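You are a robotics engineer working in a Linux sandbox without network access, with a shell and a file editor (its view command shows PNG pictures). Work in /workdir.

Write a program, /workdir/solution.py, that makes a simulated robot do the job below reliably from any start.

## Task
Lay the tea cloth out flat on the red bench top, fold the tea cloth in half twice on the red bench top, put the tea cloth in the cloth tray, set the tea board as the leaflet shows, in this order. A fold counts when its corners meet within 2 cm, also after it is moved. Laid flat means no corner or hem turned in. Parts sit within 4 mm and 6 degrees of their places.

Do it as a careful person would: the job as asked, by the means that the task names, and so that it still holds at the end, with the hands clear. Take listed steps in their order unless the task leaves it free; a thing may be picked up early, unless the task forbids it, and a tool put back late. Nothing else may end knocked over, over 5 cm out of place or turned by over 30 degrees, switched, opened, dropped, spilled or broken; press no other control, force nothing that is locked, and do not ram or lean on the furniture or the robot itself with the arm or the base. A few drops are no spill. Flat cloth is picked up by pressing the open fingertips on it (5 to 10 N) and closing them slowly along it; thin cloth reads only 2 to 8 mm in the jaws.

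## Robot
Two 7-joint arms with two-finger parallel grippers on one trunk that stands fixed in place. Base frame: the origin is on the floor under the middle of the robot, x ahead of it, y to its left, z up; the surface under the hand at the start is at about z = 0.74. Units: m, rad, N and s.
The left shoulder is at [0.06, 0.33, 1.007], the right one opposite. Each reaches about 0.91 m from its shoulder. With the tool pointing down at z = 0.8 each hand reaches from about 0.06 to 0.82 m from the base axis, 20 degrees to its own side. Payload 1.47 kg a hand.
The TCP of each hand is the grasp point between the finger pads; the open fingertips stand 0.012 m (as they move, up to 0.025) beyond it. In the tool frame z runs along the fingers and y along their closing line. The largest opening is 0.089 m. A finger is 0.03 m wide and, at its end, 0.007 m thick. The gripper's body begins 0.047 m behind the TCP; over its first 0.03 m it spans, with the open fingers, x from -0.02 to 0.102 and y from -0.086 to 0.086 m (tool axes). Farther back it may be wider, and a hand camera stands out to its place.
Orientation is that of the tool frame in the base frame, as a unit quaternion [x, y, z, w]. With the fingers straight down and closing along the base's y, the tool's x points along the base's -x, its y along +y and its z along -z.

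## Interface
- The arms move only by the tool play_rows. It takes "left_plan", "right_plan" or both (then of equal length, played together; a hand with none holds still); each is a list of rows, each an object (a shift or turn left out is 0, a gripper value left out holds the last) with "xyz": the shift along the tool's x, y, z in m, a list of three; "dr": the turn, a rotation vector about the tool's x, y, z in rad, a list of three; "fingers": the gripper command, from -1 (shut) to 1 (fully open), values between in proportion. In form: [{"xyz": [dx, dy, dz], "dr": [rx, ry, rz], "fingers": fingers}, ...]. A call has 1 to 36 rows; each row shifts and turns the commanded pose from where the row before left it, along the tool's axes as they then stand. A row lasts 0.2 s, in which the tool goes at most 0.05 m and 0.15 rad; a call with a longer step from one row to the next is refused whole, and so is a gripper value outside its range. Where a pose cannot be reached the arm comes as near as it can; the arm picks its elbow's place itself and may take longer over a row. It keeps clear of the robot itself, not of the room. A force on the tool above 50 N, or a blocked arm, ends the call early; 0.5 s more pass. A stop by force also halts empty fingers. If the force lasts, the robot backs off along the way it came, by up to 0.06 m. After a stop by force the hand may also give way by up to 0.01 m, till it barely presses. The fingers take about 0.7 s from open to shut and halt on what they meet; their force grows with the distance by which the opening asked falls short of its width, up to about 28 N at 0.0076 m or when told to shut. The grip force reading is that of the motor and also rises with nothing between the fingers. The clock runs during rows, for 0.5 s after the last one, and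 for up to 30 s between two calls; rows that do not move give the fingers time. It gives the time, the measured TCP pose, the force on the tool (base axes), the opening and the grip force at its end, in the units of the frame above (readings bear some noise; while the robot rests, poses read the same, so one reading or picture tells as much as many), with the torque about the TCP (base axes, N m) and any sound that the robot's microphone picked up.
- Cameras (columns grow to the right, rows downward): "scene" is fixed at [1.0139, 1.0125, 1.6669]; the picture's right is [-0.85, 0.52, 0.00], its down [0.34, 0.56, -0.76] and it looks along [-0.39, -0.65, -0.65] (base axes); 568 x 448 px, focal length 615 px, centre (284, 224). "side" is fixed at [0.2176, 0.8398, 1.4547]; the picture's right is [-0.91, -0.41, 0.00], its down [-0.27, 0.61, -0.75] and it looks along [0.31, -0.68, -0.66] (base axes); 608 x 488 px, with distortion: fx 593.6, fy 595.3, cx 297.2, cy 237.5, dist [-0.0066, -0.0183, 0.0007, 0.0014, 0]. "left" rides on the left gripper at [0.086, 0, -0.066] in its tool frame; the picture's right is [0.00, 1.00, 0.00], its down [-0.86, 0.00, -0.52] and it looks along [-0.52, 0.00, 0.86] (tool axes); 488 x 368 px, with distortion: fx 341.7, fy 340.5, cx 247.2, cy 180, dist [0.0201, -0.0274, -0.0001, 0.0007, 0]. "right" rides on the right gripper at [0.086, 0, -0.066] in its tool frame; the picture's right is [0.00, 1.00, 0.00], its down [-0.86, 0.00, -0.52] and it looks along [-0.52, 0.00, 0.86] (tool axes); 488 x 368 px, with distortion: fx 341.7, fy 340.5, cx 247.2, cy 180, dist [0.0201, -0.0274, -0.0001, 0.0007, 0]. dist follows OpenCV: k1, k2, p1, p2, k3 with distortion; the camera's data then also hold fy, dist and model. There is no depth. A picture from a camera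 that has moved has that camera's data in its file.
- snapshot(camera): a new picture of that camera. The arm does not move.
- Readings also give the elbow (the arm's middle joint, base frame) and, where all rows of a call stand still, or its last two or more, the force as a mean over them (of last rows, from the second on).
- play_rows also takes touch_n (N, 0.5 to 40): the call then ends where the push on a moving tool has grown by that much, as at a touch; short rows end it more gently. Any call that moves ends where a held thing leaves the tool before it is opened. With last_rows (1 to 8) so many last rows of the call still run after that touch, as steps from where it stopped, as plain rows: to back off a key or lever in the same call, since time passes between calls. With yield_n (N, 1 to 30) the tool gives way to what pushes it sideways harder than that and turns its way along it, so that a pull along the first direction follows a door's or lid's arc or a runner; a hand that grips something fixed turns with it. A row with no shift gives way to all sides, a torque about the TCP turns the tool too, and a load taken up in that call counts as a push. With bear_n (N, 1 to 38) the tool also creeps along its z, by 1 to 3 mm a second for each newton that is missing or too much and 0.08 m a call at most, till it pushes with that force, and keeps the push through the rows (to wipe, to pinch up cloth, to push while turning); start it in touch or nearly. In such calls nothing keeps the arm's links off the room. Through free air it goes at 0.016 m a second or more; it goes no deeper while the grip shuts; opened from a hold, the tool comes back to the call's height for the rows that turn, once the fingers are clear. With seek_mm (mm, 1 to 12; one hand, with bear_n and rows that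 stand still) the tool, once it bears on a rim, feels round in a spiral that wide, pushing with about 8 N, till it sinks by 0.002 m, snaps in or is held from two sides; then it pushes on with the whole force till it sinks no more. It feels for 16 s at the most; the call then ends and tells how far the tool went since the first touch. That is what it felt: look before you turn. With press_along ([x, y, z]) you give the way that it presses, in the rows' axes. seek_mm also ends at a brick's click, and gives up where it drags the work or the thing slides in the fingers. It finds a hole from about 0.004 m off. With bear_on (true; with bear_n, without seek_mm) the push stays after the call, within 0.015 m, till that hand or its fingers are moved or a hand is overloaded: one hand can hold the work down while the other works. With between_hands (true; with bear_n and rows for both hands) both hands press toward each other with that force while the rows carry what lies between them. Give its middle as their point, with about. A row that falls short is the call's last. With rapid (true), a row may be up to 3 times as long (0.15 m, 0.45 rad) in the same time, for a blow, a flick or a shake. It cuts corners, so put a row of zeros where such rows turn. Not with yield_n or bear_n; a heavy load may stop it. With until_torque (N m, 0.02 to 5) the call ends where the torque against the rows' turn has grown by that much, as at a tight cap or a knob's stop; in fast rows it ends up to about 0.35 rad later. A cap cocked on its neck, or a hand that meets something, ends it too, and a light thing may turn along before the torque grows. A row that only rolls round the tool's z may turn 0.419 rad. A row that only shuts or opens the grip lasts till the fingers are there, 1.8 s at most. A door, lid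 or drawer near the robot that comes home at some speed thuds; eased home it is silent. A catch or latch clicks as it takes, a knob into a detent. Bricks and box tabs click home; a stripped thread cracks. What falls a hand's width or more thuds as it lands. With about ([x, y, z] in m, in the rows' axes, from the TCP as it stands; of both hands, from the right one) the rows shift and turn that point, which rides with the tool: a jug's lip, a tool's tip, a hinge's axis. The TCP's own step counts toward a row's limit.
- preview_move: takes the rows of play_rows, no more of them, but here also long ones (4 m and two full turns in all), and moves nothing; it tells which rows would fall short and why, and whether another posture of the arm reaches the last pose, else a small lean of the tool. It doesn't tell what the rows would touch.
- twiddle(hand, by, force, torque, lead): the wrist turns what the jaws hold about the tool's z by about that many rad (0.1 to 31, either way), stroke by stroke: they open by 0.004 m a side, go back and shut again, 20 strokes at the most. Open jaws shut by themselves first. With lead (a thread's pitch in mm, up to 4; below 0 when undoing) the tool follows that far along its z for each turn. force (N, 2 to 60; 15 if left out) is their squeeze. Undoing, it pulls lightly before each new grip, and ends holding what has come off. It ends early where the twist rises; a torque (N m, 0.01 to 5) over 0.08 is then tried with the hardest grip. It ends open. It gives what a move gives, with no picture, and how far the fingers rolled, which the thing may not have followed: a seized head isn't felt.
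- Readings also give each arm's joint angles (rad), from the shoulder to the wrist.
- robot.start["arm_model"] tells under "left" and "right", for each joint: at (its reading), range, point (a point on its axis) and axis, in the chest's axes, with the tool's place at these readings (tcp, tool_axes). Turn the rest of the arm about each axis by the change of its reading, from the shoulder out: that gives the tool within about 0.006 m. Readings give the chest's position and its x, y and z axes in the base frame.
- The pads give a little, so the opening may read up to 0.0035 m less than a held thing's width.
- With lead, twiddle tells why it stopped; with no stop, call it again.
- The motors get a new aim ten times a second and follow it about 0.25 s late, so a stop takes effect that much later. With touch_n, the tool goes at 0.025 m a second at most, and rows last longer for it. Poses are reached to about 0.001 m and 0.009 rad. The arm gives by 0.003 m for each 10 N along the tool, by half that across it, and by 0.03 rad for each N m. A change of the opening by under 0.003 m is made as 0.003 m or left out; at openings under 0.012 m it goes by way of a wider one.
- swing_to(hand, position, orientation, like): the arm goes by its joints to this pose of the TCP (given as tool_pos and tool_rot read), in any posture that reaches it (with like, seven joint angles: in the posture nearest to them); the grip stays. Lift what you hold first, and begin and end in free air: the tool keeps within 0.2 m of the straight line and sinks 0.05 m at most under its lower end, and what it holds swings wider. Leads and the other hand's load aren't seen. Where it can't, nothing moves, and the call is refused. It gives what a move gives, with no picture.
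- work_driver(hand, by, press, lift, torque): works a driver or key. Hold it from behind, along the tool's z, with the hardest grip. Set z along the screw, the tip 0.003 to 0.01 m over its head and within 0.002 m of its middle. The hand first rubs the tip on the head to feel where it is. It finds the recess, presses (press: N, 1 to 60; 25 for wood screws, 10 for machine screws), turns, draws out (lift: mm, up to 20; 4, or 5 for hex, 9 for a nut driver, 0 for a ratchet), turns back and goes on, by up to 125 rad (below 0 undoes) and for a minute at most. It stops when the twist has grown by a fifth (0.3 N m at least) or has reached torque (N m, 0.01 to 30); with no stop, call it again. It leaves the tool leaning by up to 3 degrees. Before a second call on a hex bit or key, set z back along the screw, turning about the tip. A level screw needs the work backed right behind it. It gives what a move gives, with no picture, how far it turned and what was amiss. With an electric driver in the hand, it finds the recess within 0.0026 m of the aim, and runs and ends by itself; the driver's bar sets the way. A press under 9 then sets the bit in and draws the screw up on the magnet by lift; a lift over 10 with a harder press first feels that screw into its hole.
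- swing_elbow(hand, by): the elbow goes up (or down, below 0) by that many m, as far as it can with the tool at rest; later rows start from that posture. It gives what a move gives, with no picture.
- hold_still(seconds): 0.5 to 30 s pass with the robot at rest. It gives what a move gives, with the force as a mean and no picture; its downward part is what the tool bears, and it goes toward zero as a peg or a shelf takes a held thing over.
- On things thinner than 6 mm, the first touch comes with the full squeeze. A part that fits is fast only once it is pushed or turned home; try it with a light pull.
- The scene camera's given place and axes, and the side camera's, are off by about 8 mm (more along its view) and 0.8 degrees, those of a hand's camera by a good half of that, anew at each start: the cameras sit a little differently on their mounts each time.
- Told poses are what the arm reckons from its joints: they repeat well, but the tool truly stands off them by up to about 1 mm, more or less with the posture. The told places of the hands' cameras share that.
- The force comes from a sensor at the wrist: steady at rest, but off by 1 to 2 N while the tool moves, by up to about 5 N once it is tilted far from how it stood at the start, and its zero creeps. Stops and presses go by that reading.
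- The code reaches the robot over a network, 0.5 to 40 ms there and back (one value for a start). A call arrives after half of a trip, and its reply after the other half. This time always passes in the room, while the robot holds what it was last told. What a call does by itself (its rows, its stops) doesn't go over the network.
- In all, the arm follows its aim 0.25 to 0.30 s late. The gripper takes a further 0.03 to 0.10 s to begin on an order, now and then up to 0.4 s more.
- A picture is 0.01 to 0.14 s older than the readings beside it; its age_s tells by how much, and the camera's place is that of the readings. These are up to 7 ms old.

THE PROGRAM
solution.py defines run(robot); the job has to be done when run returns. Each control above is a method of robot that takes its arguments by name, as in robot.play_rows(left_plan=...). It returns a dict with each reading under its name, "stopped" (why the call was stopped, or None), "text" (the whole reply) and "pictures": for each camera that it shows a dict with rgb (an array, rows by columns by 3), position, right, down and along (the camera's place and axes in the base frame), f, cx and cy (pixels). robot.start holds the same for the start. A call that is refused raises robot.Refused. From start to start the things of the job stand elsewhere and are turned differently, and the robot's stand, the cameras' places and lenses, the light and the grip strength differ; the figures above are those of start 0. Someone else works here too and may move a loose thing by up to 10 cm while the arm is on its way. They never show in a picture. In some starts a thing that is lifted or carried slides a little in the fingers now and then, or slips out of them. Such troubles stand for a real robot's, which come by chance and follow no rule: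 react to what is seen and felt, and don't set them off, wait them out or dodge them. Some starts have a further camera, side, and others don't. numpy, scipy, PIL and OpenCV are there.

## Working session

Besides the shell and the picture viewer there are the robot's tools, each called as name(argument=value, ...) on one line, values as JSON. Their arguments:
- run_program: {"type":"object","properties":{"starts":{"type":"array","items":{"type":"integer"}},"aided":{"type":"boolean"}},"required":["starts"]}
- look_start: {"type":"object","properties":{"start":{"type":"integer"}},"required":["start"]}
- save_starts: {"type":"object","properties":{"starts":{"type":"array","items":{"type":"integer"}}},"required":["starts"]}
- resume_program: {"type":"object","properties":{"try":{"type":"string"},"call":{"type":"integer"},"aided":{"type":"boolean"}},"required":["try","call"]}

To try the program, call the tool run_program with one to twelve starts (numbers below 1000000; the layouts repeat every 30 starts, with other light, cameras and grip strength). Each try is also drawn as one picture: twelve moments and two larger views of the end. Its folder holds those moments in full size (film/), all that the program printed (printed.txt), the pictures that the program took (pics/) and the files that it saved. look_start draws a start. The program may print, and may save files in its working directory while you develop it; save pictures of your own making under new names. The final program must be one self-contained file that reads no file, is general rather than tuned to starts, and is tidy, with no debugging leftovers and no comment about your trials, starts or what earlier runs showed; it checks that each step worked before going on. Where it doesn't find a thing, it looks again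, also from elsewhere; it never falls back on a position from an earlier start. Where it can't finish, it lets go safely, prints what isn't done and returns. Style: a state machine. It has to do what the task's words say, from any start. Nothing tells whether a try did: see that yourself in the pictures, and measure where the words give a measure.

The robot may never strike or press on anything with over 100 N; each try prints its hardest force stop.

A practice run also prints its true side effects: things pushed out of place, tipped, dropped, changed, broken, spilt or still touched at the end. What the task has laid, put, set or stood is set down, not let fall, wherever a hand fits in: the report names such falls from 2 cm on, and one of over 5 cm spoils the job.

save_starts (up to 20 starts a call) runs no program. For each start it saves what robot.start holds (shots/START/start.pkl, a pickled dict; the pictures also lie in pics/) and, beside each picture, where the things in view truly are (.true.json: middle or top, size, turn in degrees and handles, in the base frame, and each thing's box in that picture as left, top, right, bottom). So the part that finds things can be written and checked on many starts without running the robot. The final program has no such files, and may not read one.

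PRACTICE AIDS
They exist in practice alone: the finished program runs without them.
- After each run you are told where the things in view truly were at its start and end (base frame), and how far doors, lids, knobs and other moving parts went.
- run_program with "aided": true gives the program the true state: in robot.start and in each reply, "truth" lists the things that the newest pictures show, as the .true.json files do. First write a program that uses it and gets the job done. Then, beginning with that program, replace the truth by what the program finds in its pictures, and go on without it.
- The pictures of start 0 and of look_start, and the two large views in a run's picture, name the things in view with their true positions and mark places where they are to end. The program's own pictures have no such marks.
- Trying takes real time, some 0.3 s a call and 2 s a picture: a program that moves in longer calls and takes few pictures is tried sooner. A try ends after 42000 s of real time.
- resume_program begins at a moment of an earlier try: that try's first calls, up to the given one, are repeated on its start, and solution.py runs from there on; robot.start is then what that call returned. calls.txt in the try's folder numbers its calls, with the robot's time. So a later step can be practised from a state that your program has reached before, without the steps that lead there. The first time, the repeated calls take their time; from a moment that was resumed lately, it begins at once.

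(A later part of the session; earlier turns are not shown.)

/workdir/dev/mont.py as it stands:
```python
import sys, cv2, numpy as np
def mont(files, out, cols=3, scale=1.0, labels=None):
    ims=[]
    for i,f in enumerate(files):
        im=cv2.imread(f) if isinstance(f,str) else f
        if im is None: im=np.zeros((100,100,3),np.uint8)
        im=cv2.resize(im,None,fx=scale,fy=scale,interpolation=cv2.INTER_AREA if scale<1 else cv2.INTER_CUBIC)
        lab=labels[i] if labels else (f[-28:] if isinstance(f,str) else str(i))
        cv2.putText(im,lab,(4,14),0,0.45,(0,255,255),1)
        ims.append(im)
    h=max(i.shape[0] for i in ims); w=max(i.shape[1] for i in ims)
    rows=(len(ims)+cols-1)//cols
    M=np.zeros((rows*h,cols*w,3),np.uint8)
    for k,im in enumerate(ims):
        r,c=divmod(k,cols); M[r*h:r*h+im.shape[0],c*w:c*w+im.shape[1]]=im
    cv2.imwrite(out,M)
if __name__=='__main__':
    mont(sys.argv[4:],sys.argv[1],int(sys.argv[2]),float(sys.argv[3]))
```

View /workdir/view/a.png

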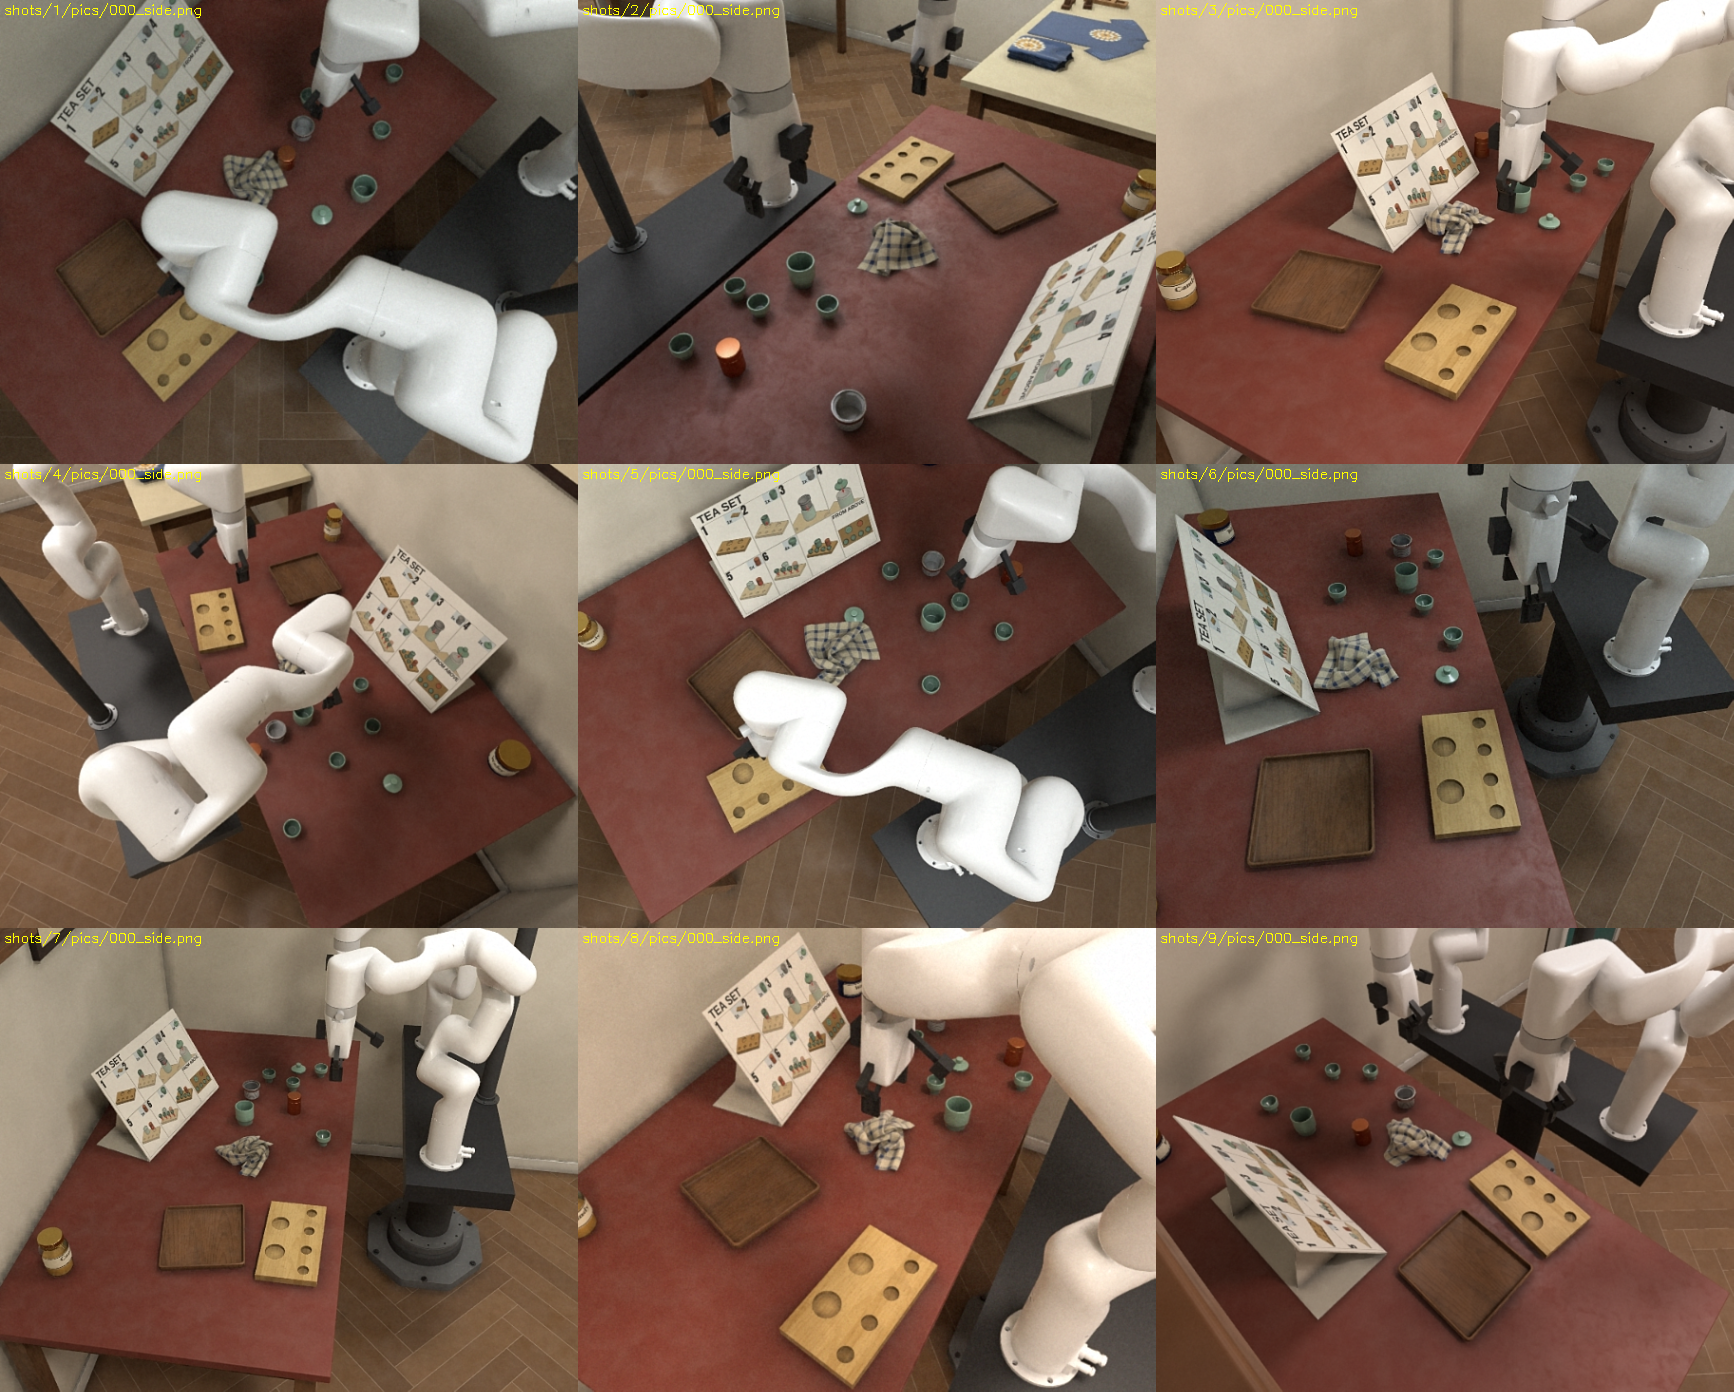

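View /workdir/view/b.png

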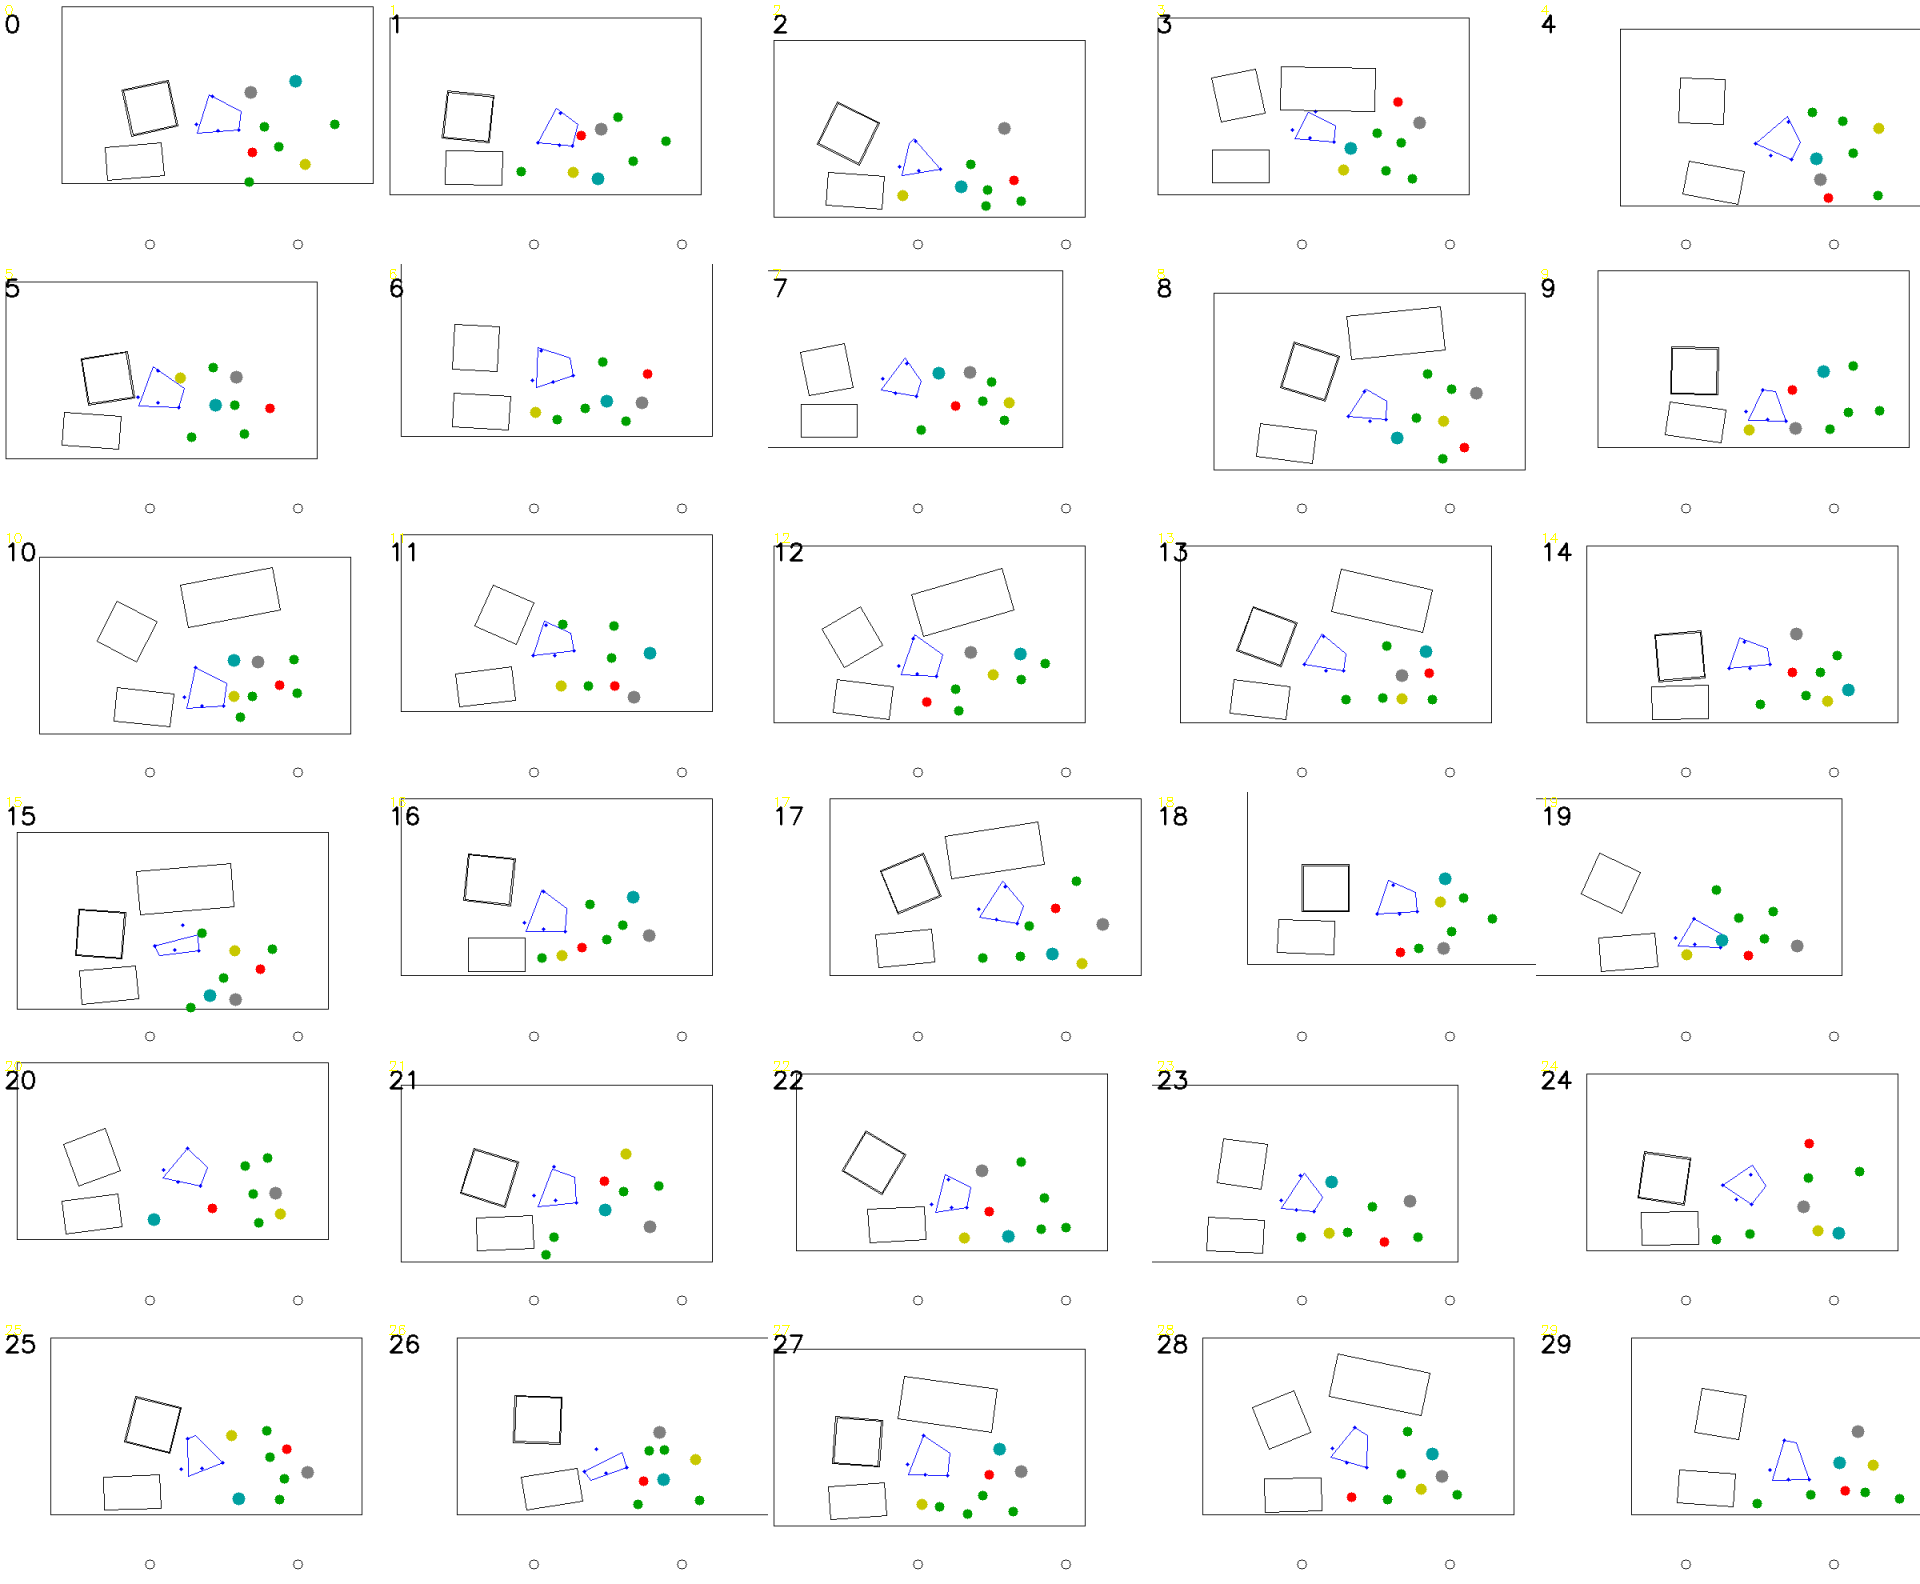

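```bash
cd /workdir; cat > dev/base0.py <<'E'
import numpy as np, cv2, json, pickle, os
from scipy.spatial.transform import Rotation as Rot
DOWN = np.array([[-1., 0, 0], [0, 1, 0], [0, 0, -1]])
def orient(yaw=0., pitch=0., roll=0.):
    return Rot.from_euler('z', yaw).as_matrix() @ Rot.from_euler('y', pitch).as_matrix() @ Rot.from_euler('x', roll).as_matrix() @ DOWN
class Bot:
    def __init__(s, robot):
        s.r = robot; s.last = robot.start
    def pose(s, h):
        return np.array(s.last[h + '_tool_pos']), Rot.from_quat(s.last[h + '_tool_rot']).as_matrix()
    def rows(s, h, way, n):
        p, R = s.pose(h); out = []
        for (q, Q), m in zip(way, n):
            Q = R if Q is None else Q
            q = np.array(q, float)
            rv = Rot.from_matrix(R.T @ Q).as_rotvec() / m; d = (q - p) / m
            for i in range(m):
                out.append({'xyz': (R.T @ d).tolist(), 'dr': rv.tolist()})
                R = R @ Rot.from_rotvec(rv).as_matrix()
            p = q
        return out
    def go(s, step=0.045, turn=0.14, fingers=None, opts={}, **ways):
        ways = {h: (w if isinstance(w, list) else [w]) for h, w in ways.items()}
        n = None
        for h, w in ways.items():
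            p, R = s.pose(h); m = []
            for q, Q in w:
                Q = R if Q is None else Q
                m.append(max(1, int(np.ceil(max(np.linalg.norm(np.array(q) - p) / step, Rot.from_matrix(R.T @ Q).magnitude() / turn)))))
                p, R = np.array(q), Q
            n = m if n is None else np.maximum(n, m)
        plans = {h: s.rows(h, w, n) for h, w in ways.items()}
        if fingers is not None:
            for h in plans: plans[h][0]['fingers'] = fingers
        for i in range(0, sum(n), 36):
            s.last = s.r.play_rows(**{h + '_plan': p[i:i + 36] for h, p in plans.items()}, **opts)
            if s.last['stopped']: print('stopped', s.last['stopped']); break
        return s.last
    def snap(s, c):
        r = s.r.snapshot(camera=c); s.snapr = r
        return r['pictures'][c]
def truth(rep, name):
    return [t for t in rep['truth'] if t['name'] == name]
E
cat > dev/e1.py <<'E'
def run(robot):
    b = Bot(robot)
    print(os.getcwd(), os.listdir('.'))
    T = robot.start['truth']
    print(type(T)); print(T)
    c = np.array(truth(robot.start, 'tea cloth')[0]['centre'])
    bd = np.array(truth(robot.start, 'tea board')[0]['centre'])
    r = b.go(right=([0.45, -0.3, 1.0], orient(0, 0.5)), left=([c[0]-0.06, c[1], 0.93], orient(0, 0.54)))
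    print(r['text']); print(r.keys())
    b.snap('left'); print(b.snapr['text']); print(b.snapr.keys())
    b.snap('right')
    b.go(left=([0.62, 0.02, 0.98], orient(0, -0.35)))
    b.snap('left')
    b.go(left=([0.70, 0.08, 0.93], orient(0, -0.35)))
    b.snap('left')
    b.go(left=([0.70, -0.06, 0.93], orient(0, -0.35)), right=([0.45, -0.4, 1.0], orient(0, 0.5)))
    b.snap('left')
    b.go(left=[([0.55, 0.1, 1.0], orient(0, 0)), ([bd[0]-0.04, bd[1], 0.95], orient(0, 0.54))])
    b.snap('left'); b.snap('scene')
    print(b.last['text'])
E
cat dev/base0.py dev/e1.py > solution.py
```

```text
(no output)
```

run_program(starts=[0], aided=true)

```text
start 0: the program ran to its end; ended at 15 s after 12 calls; force stops 0; side effects: none; picture: runs/003_start0/film.png
truly, at the start (base frame, m): tea cloth middle [0.613, 0.03, 0.757], its own corners [[0.593, 0.125, 0.745], [0.565, 0.027, 0.741], [0.568, -0.066, 0.741], [0.719, 0.053, 0.741]], 29% lying open; red bench top top [0.725, 0.03, 0.74], turned -90.0 degrees; tray top [0.667, 0.33, 0.745], turned -78.0 degrees; tea board middle [0.428, 0.399, 0.751], turned -85.0 degrees; brewing pot middle [0.789, -0.32, 0.771], turned -50.0 degrees; leaf caddy middle [0.468, -0.125, 0.772], turned -96.0 degrees; tasting cup middle [0.495, -0.243, 0.759], turned -28.0 degrees; tasting cup middle [0.338, -0.113, 0.759], turned 161.0 degrees; tasting cup middle [0.583, -0.18, 0.759], turned -25.0 degrees; tasting cup middle [0.595, -0.495, 0.759], turned -45.0 degrees; tea strainer middle [0.736, -0.121, 0.762], turned 23.0 degrees; pot lid middle [0.415, -0.363, 0.755], turned -73.0 degrees; cloth tray middle [0.667, 0.33, 0.749], turned -78.0 degrees
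truly, at the end (base frame, m): tea cloth middle [0.613, 0.03, 0.757], its own corners [[0.593, 0.125, 0.745], [0.565, 0.027, 0.741], [0.568, -0.066, 0.741], [0.719, 0.053, 0.741]], 29% lying open; red bench top top [0.725, 0.03, 0.74], turned -90.0 degrees; tray top [0.667, 0.33, 0.745], turned -78.0 degrees; tea board middle [0.428, 0.399, 0.751], turned -85.0 degrees; brewing pot middle [0.789, -0.32, 0.771], turned -50.0 degrees; leaf caddy middle [0.468, -0.125, 0.772], turned -96.0 degrees; tasting cup middle [0.495, -0.243, 0.759], turned -28.0 degrees; tasting cup middle [0.338, -0.113, 0.759], turned 161.0 degrees; tasting cup middle [0.583, -0.18, 0.759], turned -25.0 degrees; tasting cup middle [0.595, -0.495, 0.759], turned -45.0 degrees; tea strainer middle [0.736, -0.121, 0.762], turned 23.0 degrees; pot lid middle [0.415, -0.363, 0.755], turned -73.0 degrees; cloth tray middle [0.667, 0.33, 0.749], turned -78.0 degrees
7, 0.045], 'yaw': 23.0, 'tilt': 0, 'foot_top_z': [0.74, 0.785]}, {'name': 'pot lid', 'centre': [0.415, -0.363, 0.755], 'size': [0.051, 0.051, 0.03], 'yaw': -73.0, 'tilt': 0, 'foot_top_z': [0.74, 0.77]}, {'name': 'cloth tray', 'centre': [0.667, 0.33, 0.749], 'size': [0.21, 0.21, 0.018], 'yaw': -78.0, 'tilt': 0, 'foot_top_z': [0.74, 0.758]}]
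time: 3.9
left_tool_pos: [0.5533, 0.0303, 0.9301]
left_tool_rot: [-0.001, 0.964, 0.001, -0.267]
left_ft_force: [0.1, -0.1, -0.1]
left_torque: [0.02, 0.03, -0.02]
left_width: 0.0888
left_grasp_force: 0.0
left_joint angles: [0.276, 1.035, 0.492, 0.637, -0.117, 1.983, -2.52]
left_elbow: [0.318, 0.2309, 1.117]
right_tool_pos: [0.4496, -0.3005, 1.0002]
right_tool_rot: [0.001, 0.969, -0.001, -0.248]
right_ft_force: [0.1, -0.3, 0.1]
right_torque: [0.02, 0.01, -0.02]
right_width: 0.0888
right_grasp_force: 0.0
right_joint angles: [2.059, -0.447, -1.777, 1.747, -0.269, 1.791, -2.763]
right_elbow: [0.169, -0.4259, 1.2669]
left joints allow a turn about the tool's z of: [0.524, -5.76]
right joints allow a turn about the tool's z of: [6.109, -1.222]
chest position: [0.0, 0.0, 1.007]
chest axes: [[1.0, 0.0, 0.0], [0.0, 1.0, 0.0], [0.0, 0.0, 1.0]]
dict_keys(['stopped', 'text', 'time', 'left_tool_pos', 'left_tool_rot', 'left_ft_force', 'left_torque', 'left_width', 'left_grasp_force', 'left_joint angles', 'left_elbow', 'right_tool_pos', 'right_tool_rot', 'right_ft_force', 'right_torque', 'right_width', 'right_grasp_force', 'right_joint angles', 'right_elbow', "left joints allow a turn about the tool's z of", "right joints allow a turn about the tool's z of", 'chest position', 'chest axes', 'truth', 'pictures'])
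taken
dict_keys(['stopped', 'text', 'taken', 'truth', 'pictures'])
time: 14.8
left_tool_pos: [0.3874, 0.3987, 0.9469]
left_tool_rot: [0.002, 0.965, -0.001, -0.264]
left_ft_force: [0.0, 0.2, -0.7]
left_torque: [-0.03, 0.04, 0.02]
left_width: 0.0888
left_grasp_force: 0.1
left_joint angles: [-1.491, 0.993, 1.766, 2.002, -0.681, 1.944, -2.559]
left_elbow: [0.131, 0.565, 1.176]
right_tool_pos: [0.4498, -0.4, 0.9993]
right_tool_rot: [0.001, 0.969, 0.0, -0.247]
right_ft_force: [0.0, -0.1, -0.1]
right_torque: [-0.01, 0.01, 0.01]
right_width: 0.0888
right_grasp_force: 0.0
right_joint angles: [1.85, -0.634, -1.639, 1.71, -0.487, 1.894, -2.82]
right_elbow: [0.1592, -0.4851, 1.2411]
left joints allow a turn about the tool's z of: [1.047, -6.283]
chest position: [0.0, 0.0, 1.007]
chest axes: [[1.0, 0.0, 0.0], [0.0, 1.0, 0.0], [0.0, 0.0, 1.0]]
```

```bash
cd /workdir; ls -R runs | head -80; head -c 300 runs/003_start0/printed.txt; echo; cat runs/003_start0/calls.txt | cut -c1-200
```

```text
runs:
003_start0

runs/003_start0:
calls.txt
film
film.png
pics
printed.txt
solution.py

runs/003_start0/film:
00_0s.png
01_0s.png
02_6s.png
03_6s.png
04_6s.png
05_15s.png
06_15s.png
07_15s.png
08_15s.png
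09_15s.png
10_15s.png
11_15s.png

runs/003_start0/pics:
000_left.json
000_left.png
000_right.json
000_right.png
000_scene.json
000_scene.png
000_side.json
000_side.png
002_left.json
002_left.png
003_right.json
003_right.png
006_left.json
006_left.png
008_left.json
008_left.png
010_left.json
010_left.png
013_left.json
013_left.png
014_scene.json
014_scene.png
/workdir/runs/003_start0 ['.link', 'solution.py', 'printed.txt', 'pics']
<class 'list'>
[{'name': 'tea cloth', 'centre': [0.613, 0.03, 0.757], 'corners': [[0.554, 0.118, 0.747], [0.568, -0.066, 0.741], [0.651, -0.078, 0.753], [0.728, 0.066, 0.755]], 'top_z': 0.795, 'own_corners': [[0.593, 0.125, 0.7
1 3.9 s play_rows
2 3.9 s snapshot
3 3.9 s snapshot
4 5.8 s play_rows
5 5.8 s snapshot
6 7.7 s play_rows
7 7.7 s snapshot
8 9.9 s play_rows
9 9.9 s snapshot
10 14.8 s play_rows
11 14.8 s snapshot
12 14.8 s snapshot
```

```bash
cd /workdir; p=runs/003_start0/pics; python3 dev/mont.py view/a.png 2 2 $p/002_left.png $p/003_right.png $p/006_left.png $p/008_left.png $p/010_left.png $p/013_left.png
```

```text
(no output)
```

View /workdir/view/a.png

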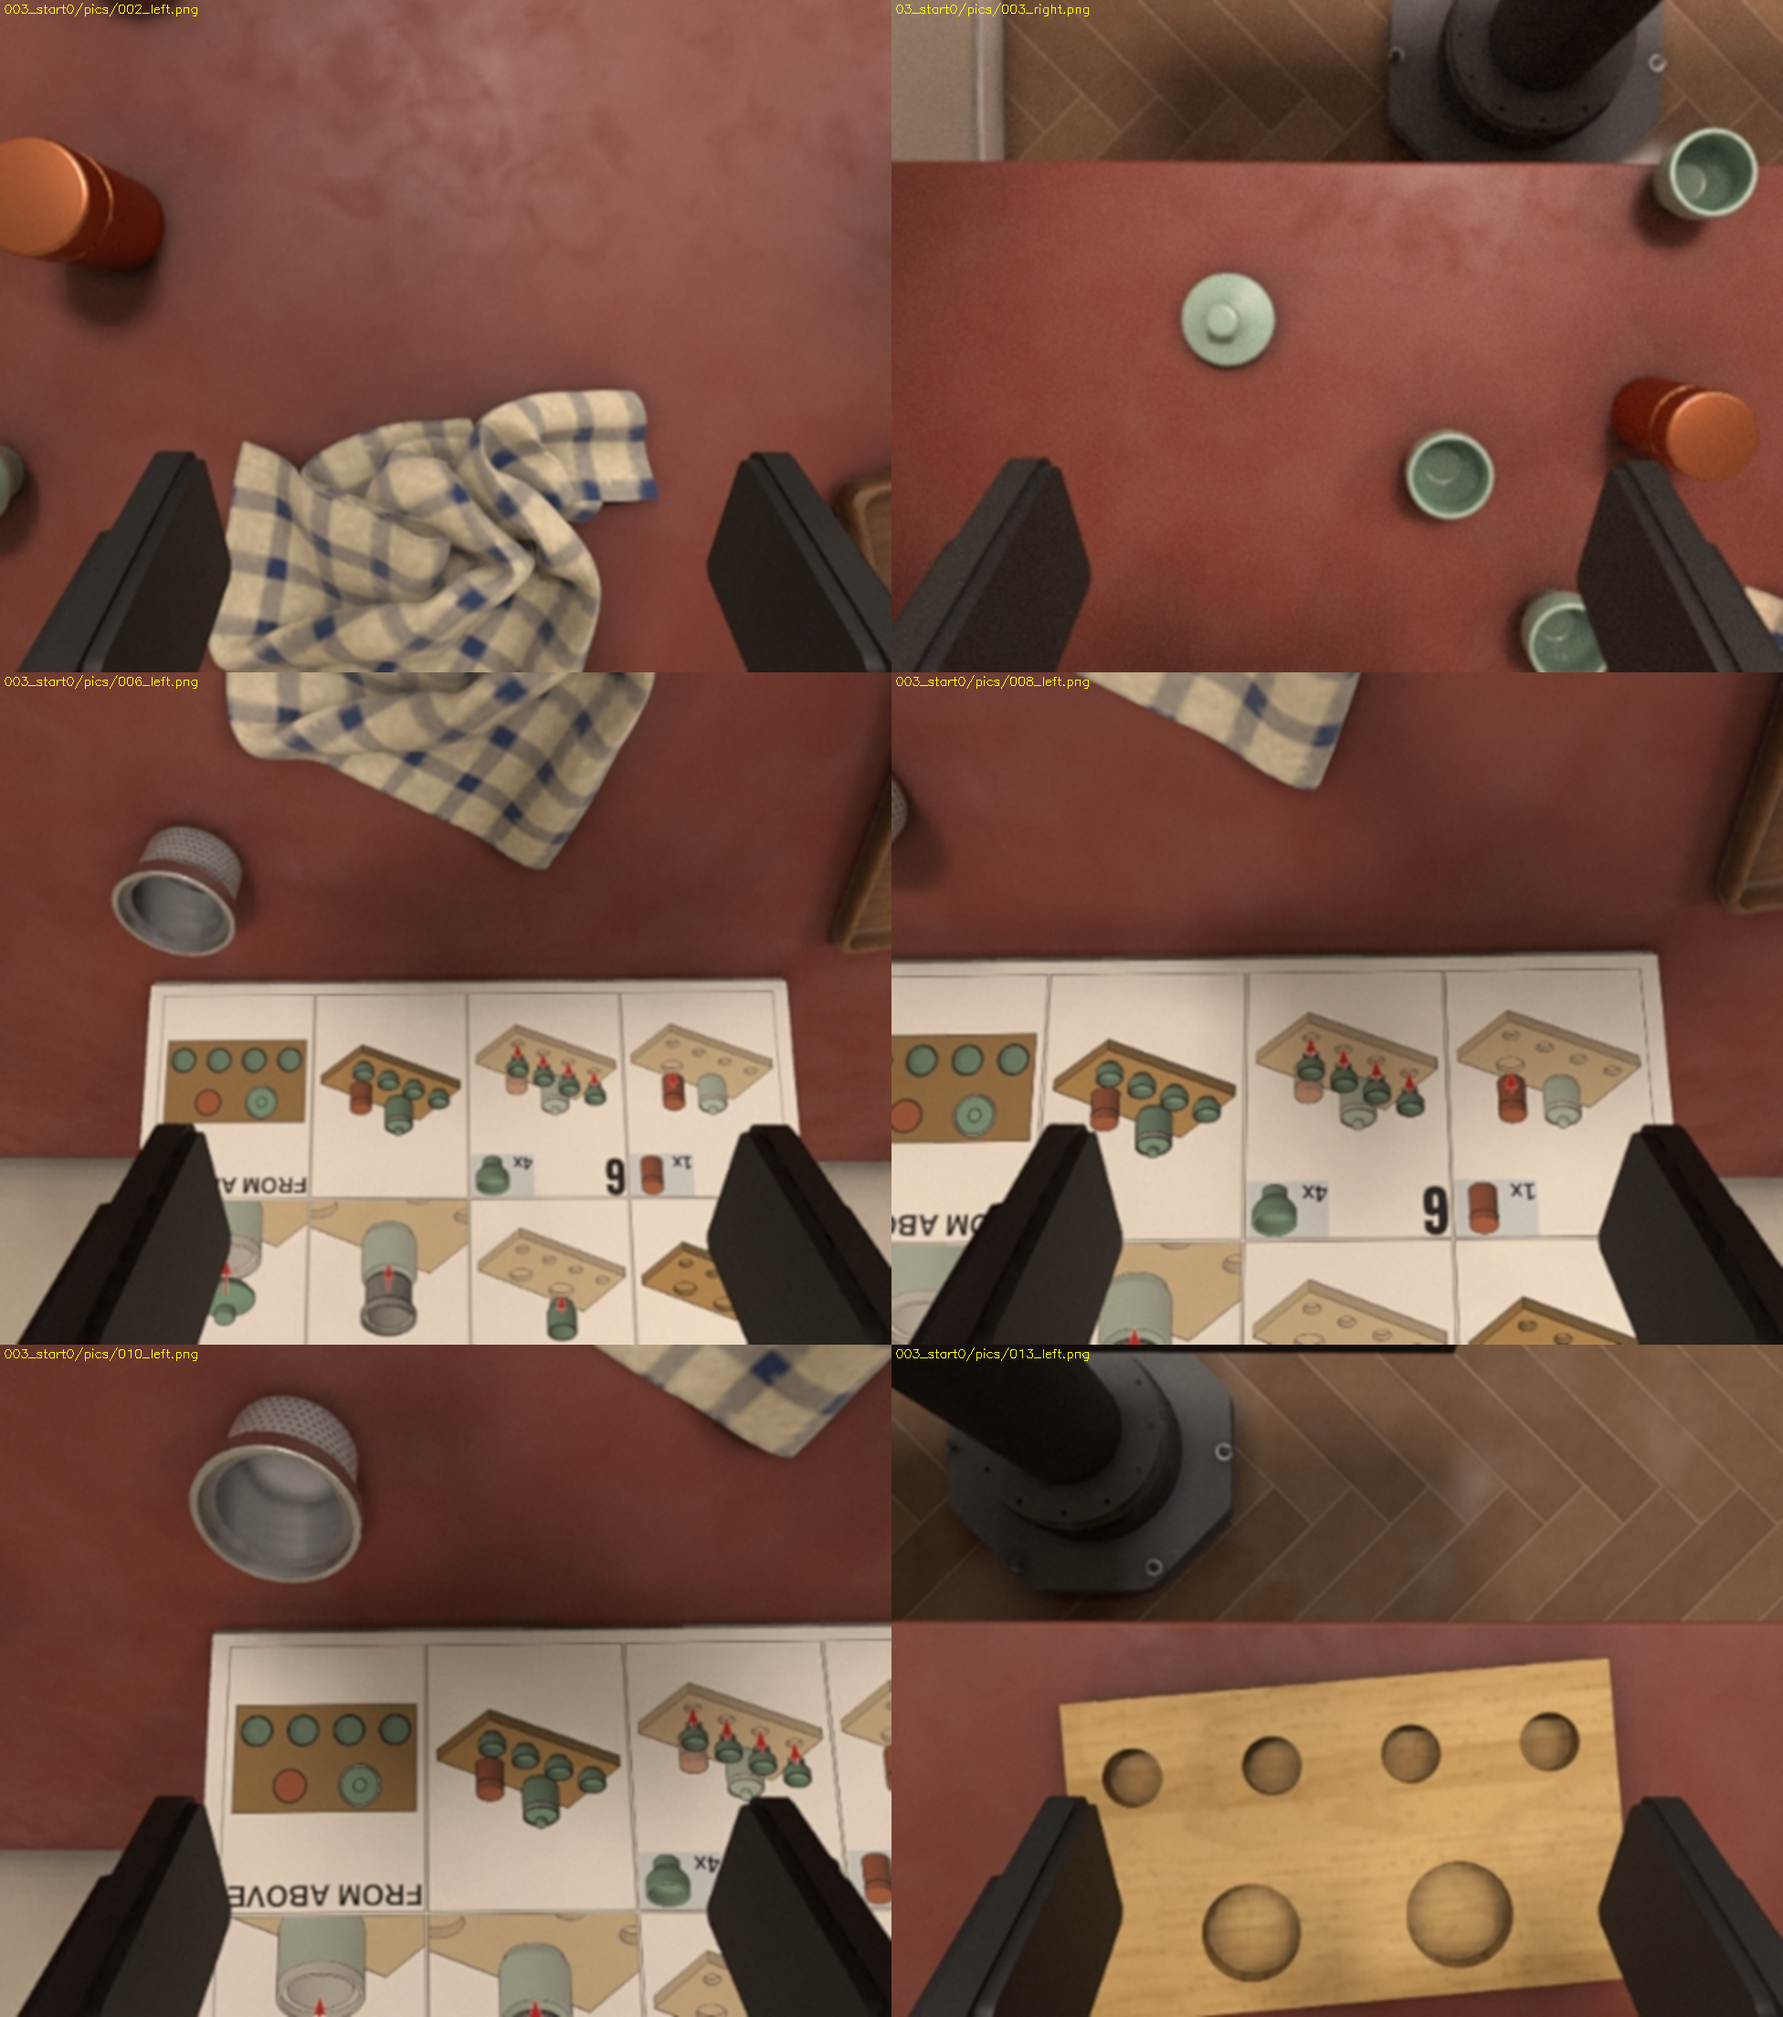

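```bash
cd /workdir; cat >> dev/base0.py <<'E'
TZ = 0.74
def cmd(w): return float(np.clip(w / 0.0445 - 1, -1, 1))
def tip(w):
    y = 0.035465 - (0.089 - w) / 2
    return 0.012 + np.sqrt(0.055**2 - y * y) - 0.04204
def st(b, tag):
    l = b.last
    print(tag, 't', l['time'], *[f"| {h[0]} {l[h+'_tool_pos']} F{l[h+'_ft_force']} w{l[h+'_width']} g{l[h+'_grasp_force']}" for h in ('left', 'right')], l['stopped'] or '')
def cl(b, cam='scene'):
    b.snap(cam)
    t = truth(b.snapr, 'tea cloth')
    if t: print('   cloth', {k: v for k, v in t[0].items() if k not in ('name', 'box', 'corners')})
    return t[0] if t else None
def play(b, **kw):
    b.last = b.r.play_rows(**kw); return b.last
def pinch(b, h, w, force=7, n=10):
    b.last = b.r.play_rows(**{h + '_plan': [{'xyz': [0, 0, 0.004]}] * 10}, touch_n=3)
    st(b, 'touch')
    b.last = b.r.play_rows(**{h + '_plan': [{}] * 4 + [{'fingers': cmd(w * (1 - (i + 1) / n))} for i in range(n)] + [{}] * 2}, bear_n=force)
    st(b, 'pinch')
E
cat > dev/e2.py <<'E'
def run(robot):
    b = Bot(robot)
    t = truth(robot.start, 'tea cloth')[0]; print(t)
    C = np.array(t['own_corners']); c = np.array(t['centre'])
    b.go(right=([0.45, -0.3, 1.0], orient(0, 0)), left=([c[0]-0.0, c[1], 0.95], orient(0, 0.3)))
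    b.snap('left')
    w = 0.035
    def at(k):
        d = c[:2] - C[k, :2]; d /= np.linalg.norm(d)
        return C[k, :2] + d * 0.025, np.arctan2(d[1], d[0])
    p3, a3 = at(3); p2, a2 = at(2)
    print(p3, a3, p2, a2)
    wrap = lambda a: (a + np.pi / 2) % np.pi - np.pi / 2
    R3 = orient(wrap(a3)); R2 = orient(wrap(a2))
    b.go(left=[([*p3, 0.85], R3), ([*p3, TZ + tip(w) + 0.015], R3)], fingers=cmd(w)); st(b, 'above')
    b.snap('left')
    pinch(b, 'left', w); print(b.last['text'])
    b.snap('left'); cl(b)
    b.go(left=([*p3, 0.80], None), step=0.02); st(b, 'up')
    b.snap('left'); cl(b, 'side')
    b.go(left=([c[0], c[1], 1.0], None), step=0.03); st(b, 'up')
    cl(b); 
    b.go(left=([c[0], c[1], 1.25], None), step=0.03); st(b, 'up')
    cl(b); cl(b, 'side'); b.snap('left')
E
cat dev/base0.py dev/e2.py > solution.py
```

```text
(no output)
```

run_program(starts=[24], aided=true)

```text
start 24: the program ran to its end; ended at 22 s after 17 calls; force stops 0; side effects: tc cloth is still touched; picture: runs/004_start24/film.png
truly, at the start (base frame, m): tea cloth middle [0.564, 0.074, 0.756], its own corners [[0.572, 0.166, 0.745], [0.509, 0.107, 0.742], [0.489, 0.039, 0.751], [0.618, 0.04, 0.741]], 25% lying open; red bench top top [0.675, 0.08, 0.74], turned -90.0 degrees; tray top [0.604, 0.427, 0.745], turned -98.0 degrees; tea board middle [0.38, 0.402, 0.751], turned -89.0 degrees; brewing pot middle [0.358, -0.353, 0.771], turned -105.0 degrees; leaf caddy middle [0.76, -0.22, 0.772], turned 23.0 degrees; tasting cup middle [0.332, 0.196, 0.759], turned 97.0 degrees; tasting cup middle [0.605, -0.215, 0.759], turned 14.0 degrees; tasting cup middle [0.357, 0.045, 0.759], turned -95.0 degrees; tasting cup middle [0.635, -0.443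, 0.759], turned -17.0 degrees; tea strainer middle [0.478, -0.196, 0.762], turned -110.0 degrees; pot lid middle [0.369, -0.26, 0.755], turned 165.0 degrees; cloth tray middle [0.604, 0.427, 0.749], turned -98.0 degrees
truly, at the end (base frame, m): tea cloth middle [0.541, 0.087, 1.082], its own corners [[0.516, 0.151, 0.957], [0.515, 0.054, 0.986], [0.55, 0.05, 1.052], [0.597, 0.069, 1.006]], 15% lying open; red bench top top [0.675, 0.08, 0.74], turned -90.0 degrees; tray top [0.604, 0.427, 0.745], turned -98.0 degrees; tea board middle [0.38, 0.402, 0.751], turned -89.0 degrees; brewing pot middle [0.358, -0.353, 0.771], turned -105.0 degrees; leaf caddy middle [0.76, -0.22, 0.772], turned 23.0 degrees; tasting cup middle [0.332, 0.196, 0.759], turned 97.0 degrees; tasting cup middle [0.605, -0.215, 0.759], turned 14.0 degrees; tasting cup middle [0.357, 0.045, 0.759], turned -95.0 degrees; tasting cup middle [0.635, -0.443, 0.759], turned -17.0 degrees; tea strainer middle [0.478, -0.196, 0.762], turned -110.0 degrees; pot lid middle [0.369, -0.26, 0.755], turned 165.0 degrees
 F[-0.1, -0.1, 0.0] w0.0888 g0.0 stopped in row 5 (left hand): the force on the tool changed by as much as was asked; the commanded pose now lies on the row's line, as far along as the tool got
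pinch t 15.6 | l [0.5981, 0.0517, 0.7687] F[-0.3, 0.8, 6.3] w0.0067 g9.7 | r [0.45, -0.2998, 1.0006] F[0.2, -0.2, 0.0] w0.0888 g0.1 
time: 15.6
left_tool_pos: [0.5981, 0.0517, 0.7687]
left_tool_rot: [0.276, 0.961, 0.003, 0.001]
left_ft_force: [-0.3, 0.8, 6.3]
left_mean force: [-0.27, 0.5, 6.76]
left_torque: [0.05, 0.05, 0.0]
left_width: 0.0067
left_grasp_force: 9.7
left_joint angles: [0.171, 0.744, 0.377, 1.623, -0.349, 0.841, -3.011]
left_elbow: [0.288, 0.2711, 1.19]
right_tool_pos: [0.45, -0.2998, 1.0006]
right_tool_rot: [0.0, 1.0, 0.0, 0.001]
right_ft_force: [0.2, -0.2, 0.0]
right_mean force: [0.13, -0.13, 0.0]
right_torque: [0.03, 0.05, 0.01]
right_width: 0.0888
right_grasp_force: 0.1
right_joint angles: [1.299, -0.607, -0.998, 2.206, -0.517, 1.328, -2.613]
right_elbow: [0.064, -0.4801, 1.264]
left joints allow a turn about the tool's z of: [0.349, -6.283]
chest position: [-0.0001, 0.0, 1.0068]
chest axes: [[1.0, 0.0, 0.0001], [0.0, 1.0, 0.0], [-0.0001, 0.0, 1.0]]
   cloth {'centre': [0.568, 0.074, 0.752], 'top_z': 0.784, 'own_corners': [[0.569, 0.172, 0.743], [0.509, 0.108, 0.742], [0.507, 0.029, 0.749], [0.617, 0.039, 0.741]], 'lies_open': 0.25}
up t 16.7 | l [0.5955, 0.0547, 0.7948] F[0.2, -0.3, -0.3] w0.0039 g4.5 | r [0.4502, -0.2998, 1.0006] F[0.1, -0.2, -0.1] w0.0888 g0.1 
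   cloth {'centre': [0.565, 0.073, 0.755], 'top_z': 0.794, 'own_corners': [[0.569, 0.17, 0.743], [0.509, 0.109, 0.741], [0.504, 0.012, 0.741], [0.617, 0.037, 0.741]], 'lies_open': 0.26}
up t 19.6 | l [0.5635, 0.0736, 0.9994] F[0.4, -0.1, -0.6] w0.0036 g3.6 | r [0.4502, -0.2998, 1.0006] F[0.3, 0.1, 0.0] w0.0888 g0.0 
   cloth {'centre': [0.54, 0.084, 0.896], 'top_z': 0.994, 'own_corners': [[0.512, 0.145, 0.77], [0.514, 0.053, 0.8], [0.55, 0.048, 0.865], [0.598, 0.07, 0.819]], 'lies_open': 0.14}
up t 21.7 | l [0.5635, 0.0751, 1.1868] F[0.0, -0.2, 0.0] w0.0036 g3.5 | r [0.45, -0.2998, 1.0006] F[0.1, -0.3, 0.2] w0.0888 g0.1 
   cloth {'centre': [0.542, 0.087, 1.083], 'top_z': 1.182, 'own_corners': [[0.516, 0.15, 0.958], [0.519, 0.057, 0.986], [0.552, 0.051, 1.051], [0.605, 0.079, 1.008]], 'lies_open': 0.15}
   cloth {'centre': [0.542, 0.087, 1.083], 'top_z': 1.181, 'own_corners': [[0.516, 0.151, 0.958], [0.518, 0.056, 0.986], [0.552, 0.051, 1.052], [0.602, 0.076, 1.007]], 'lies_open': 0.15}
```

```bash
cd /workdir; d=$(ls -d runs/* | tail -1); cat $d/printed.txt | cut -c1-260 | head -20; python3 dev/mont.py view/a.png 4 0.8 $(ls $d/pics/*.png | grep -v /000_)
```

```text
{'name': 'tea cloth', 'centre': [0.564, 0.074, 0.756], 'corners': [[0.572, 0.166, 0.745], [0.489, 0.039, 0.751], [0.571, -0.025, 0.758], [0.661, 0.035, 0.752]], 'top_z': 0.796, 'own_corners': [[0.572, 0.166, 0.745], [0.509, 0.107, 0.742], [0.489, 0.039, 0.751]
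[0.59684418 0.05332033] 2.5796710913329783 [0.51165458 0.04957214] 0.4366271598135415
above t 5.3 | l [0.5969, 0.052, 0.7785] F[-0.1, -0.3, 0.9] w0.0353 g0.2 | r [0.4501, -0.2997, 1.0006] F[0.0, -0.1, 0.1] w0.0888 g0.0 
touch t 6.8 | l [0.5969, 0.053, 0.7689] F[0.3, -0.6, 1.3] w0.0353 g0.2 | r [0.4501, -0.2998, 1.0006] F[-0.1, -0.1, 0.0] w0.0888 g0.0 stopped in row 5 (left hand): the force on the tool changed by as much as was asked; the commanded pose now lies on the row's l
pinch t 15.6 | l [0.5981, 0.0517, 0.7687] F[-0.3, 0.8, 6.3] w0.0067 g9.7 | r [0.45, -0.2998, 1.0006] F[0.2, -0.2, 0.0] w0.0888 g0.1 
time: 15.6
left_tool_pos: [0.5981, 0.0517, 0.7687]
left_tool_rot: [0.276, 0.961, 0.003, 0.001]
left_ft_force: [-0.3, 0.8, 6.3]
left_mean force: [-0.27, 0.5, 6.76]
left_torque: [0.05, 0.05, 0.0]
left_width: 0.0067
left_grasp_force: 9.7
left_joint angles: [0.171, 0.744, 0.377, 1.623, -0.349, 0.841, -3.011]
left_elbow: [0.288, 0.2711, 1.19]
right_tool_pos: [0.45, -0.2998, 1.0006]
right_tool_rot: [0.0, 1.0, 0.0, 0.001]
right_ft_force: [0.2, -0.2, 0.0]
right_mean force: [0.13, -0.13, 0.0]
right_torque: [0.03, 0.05, 0.01]
```

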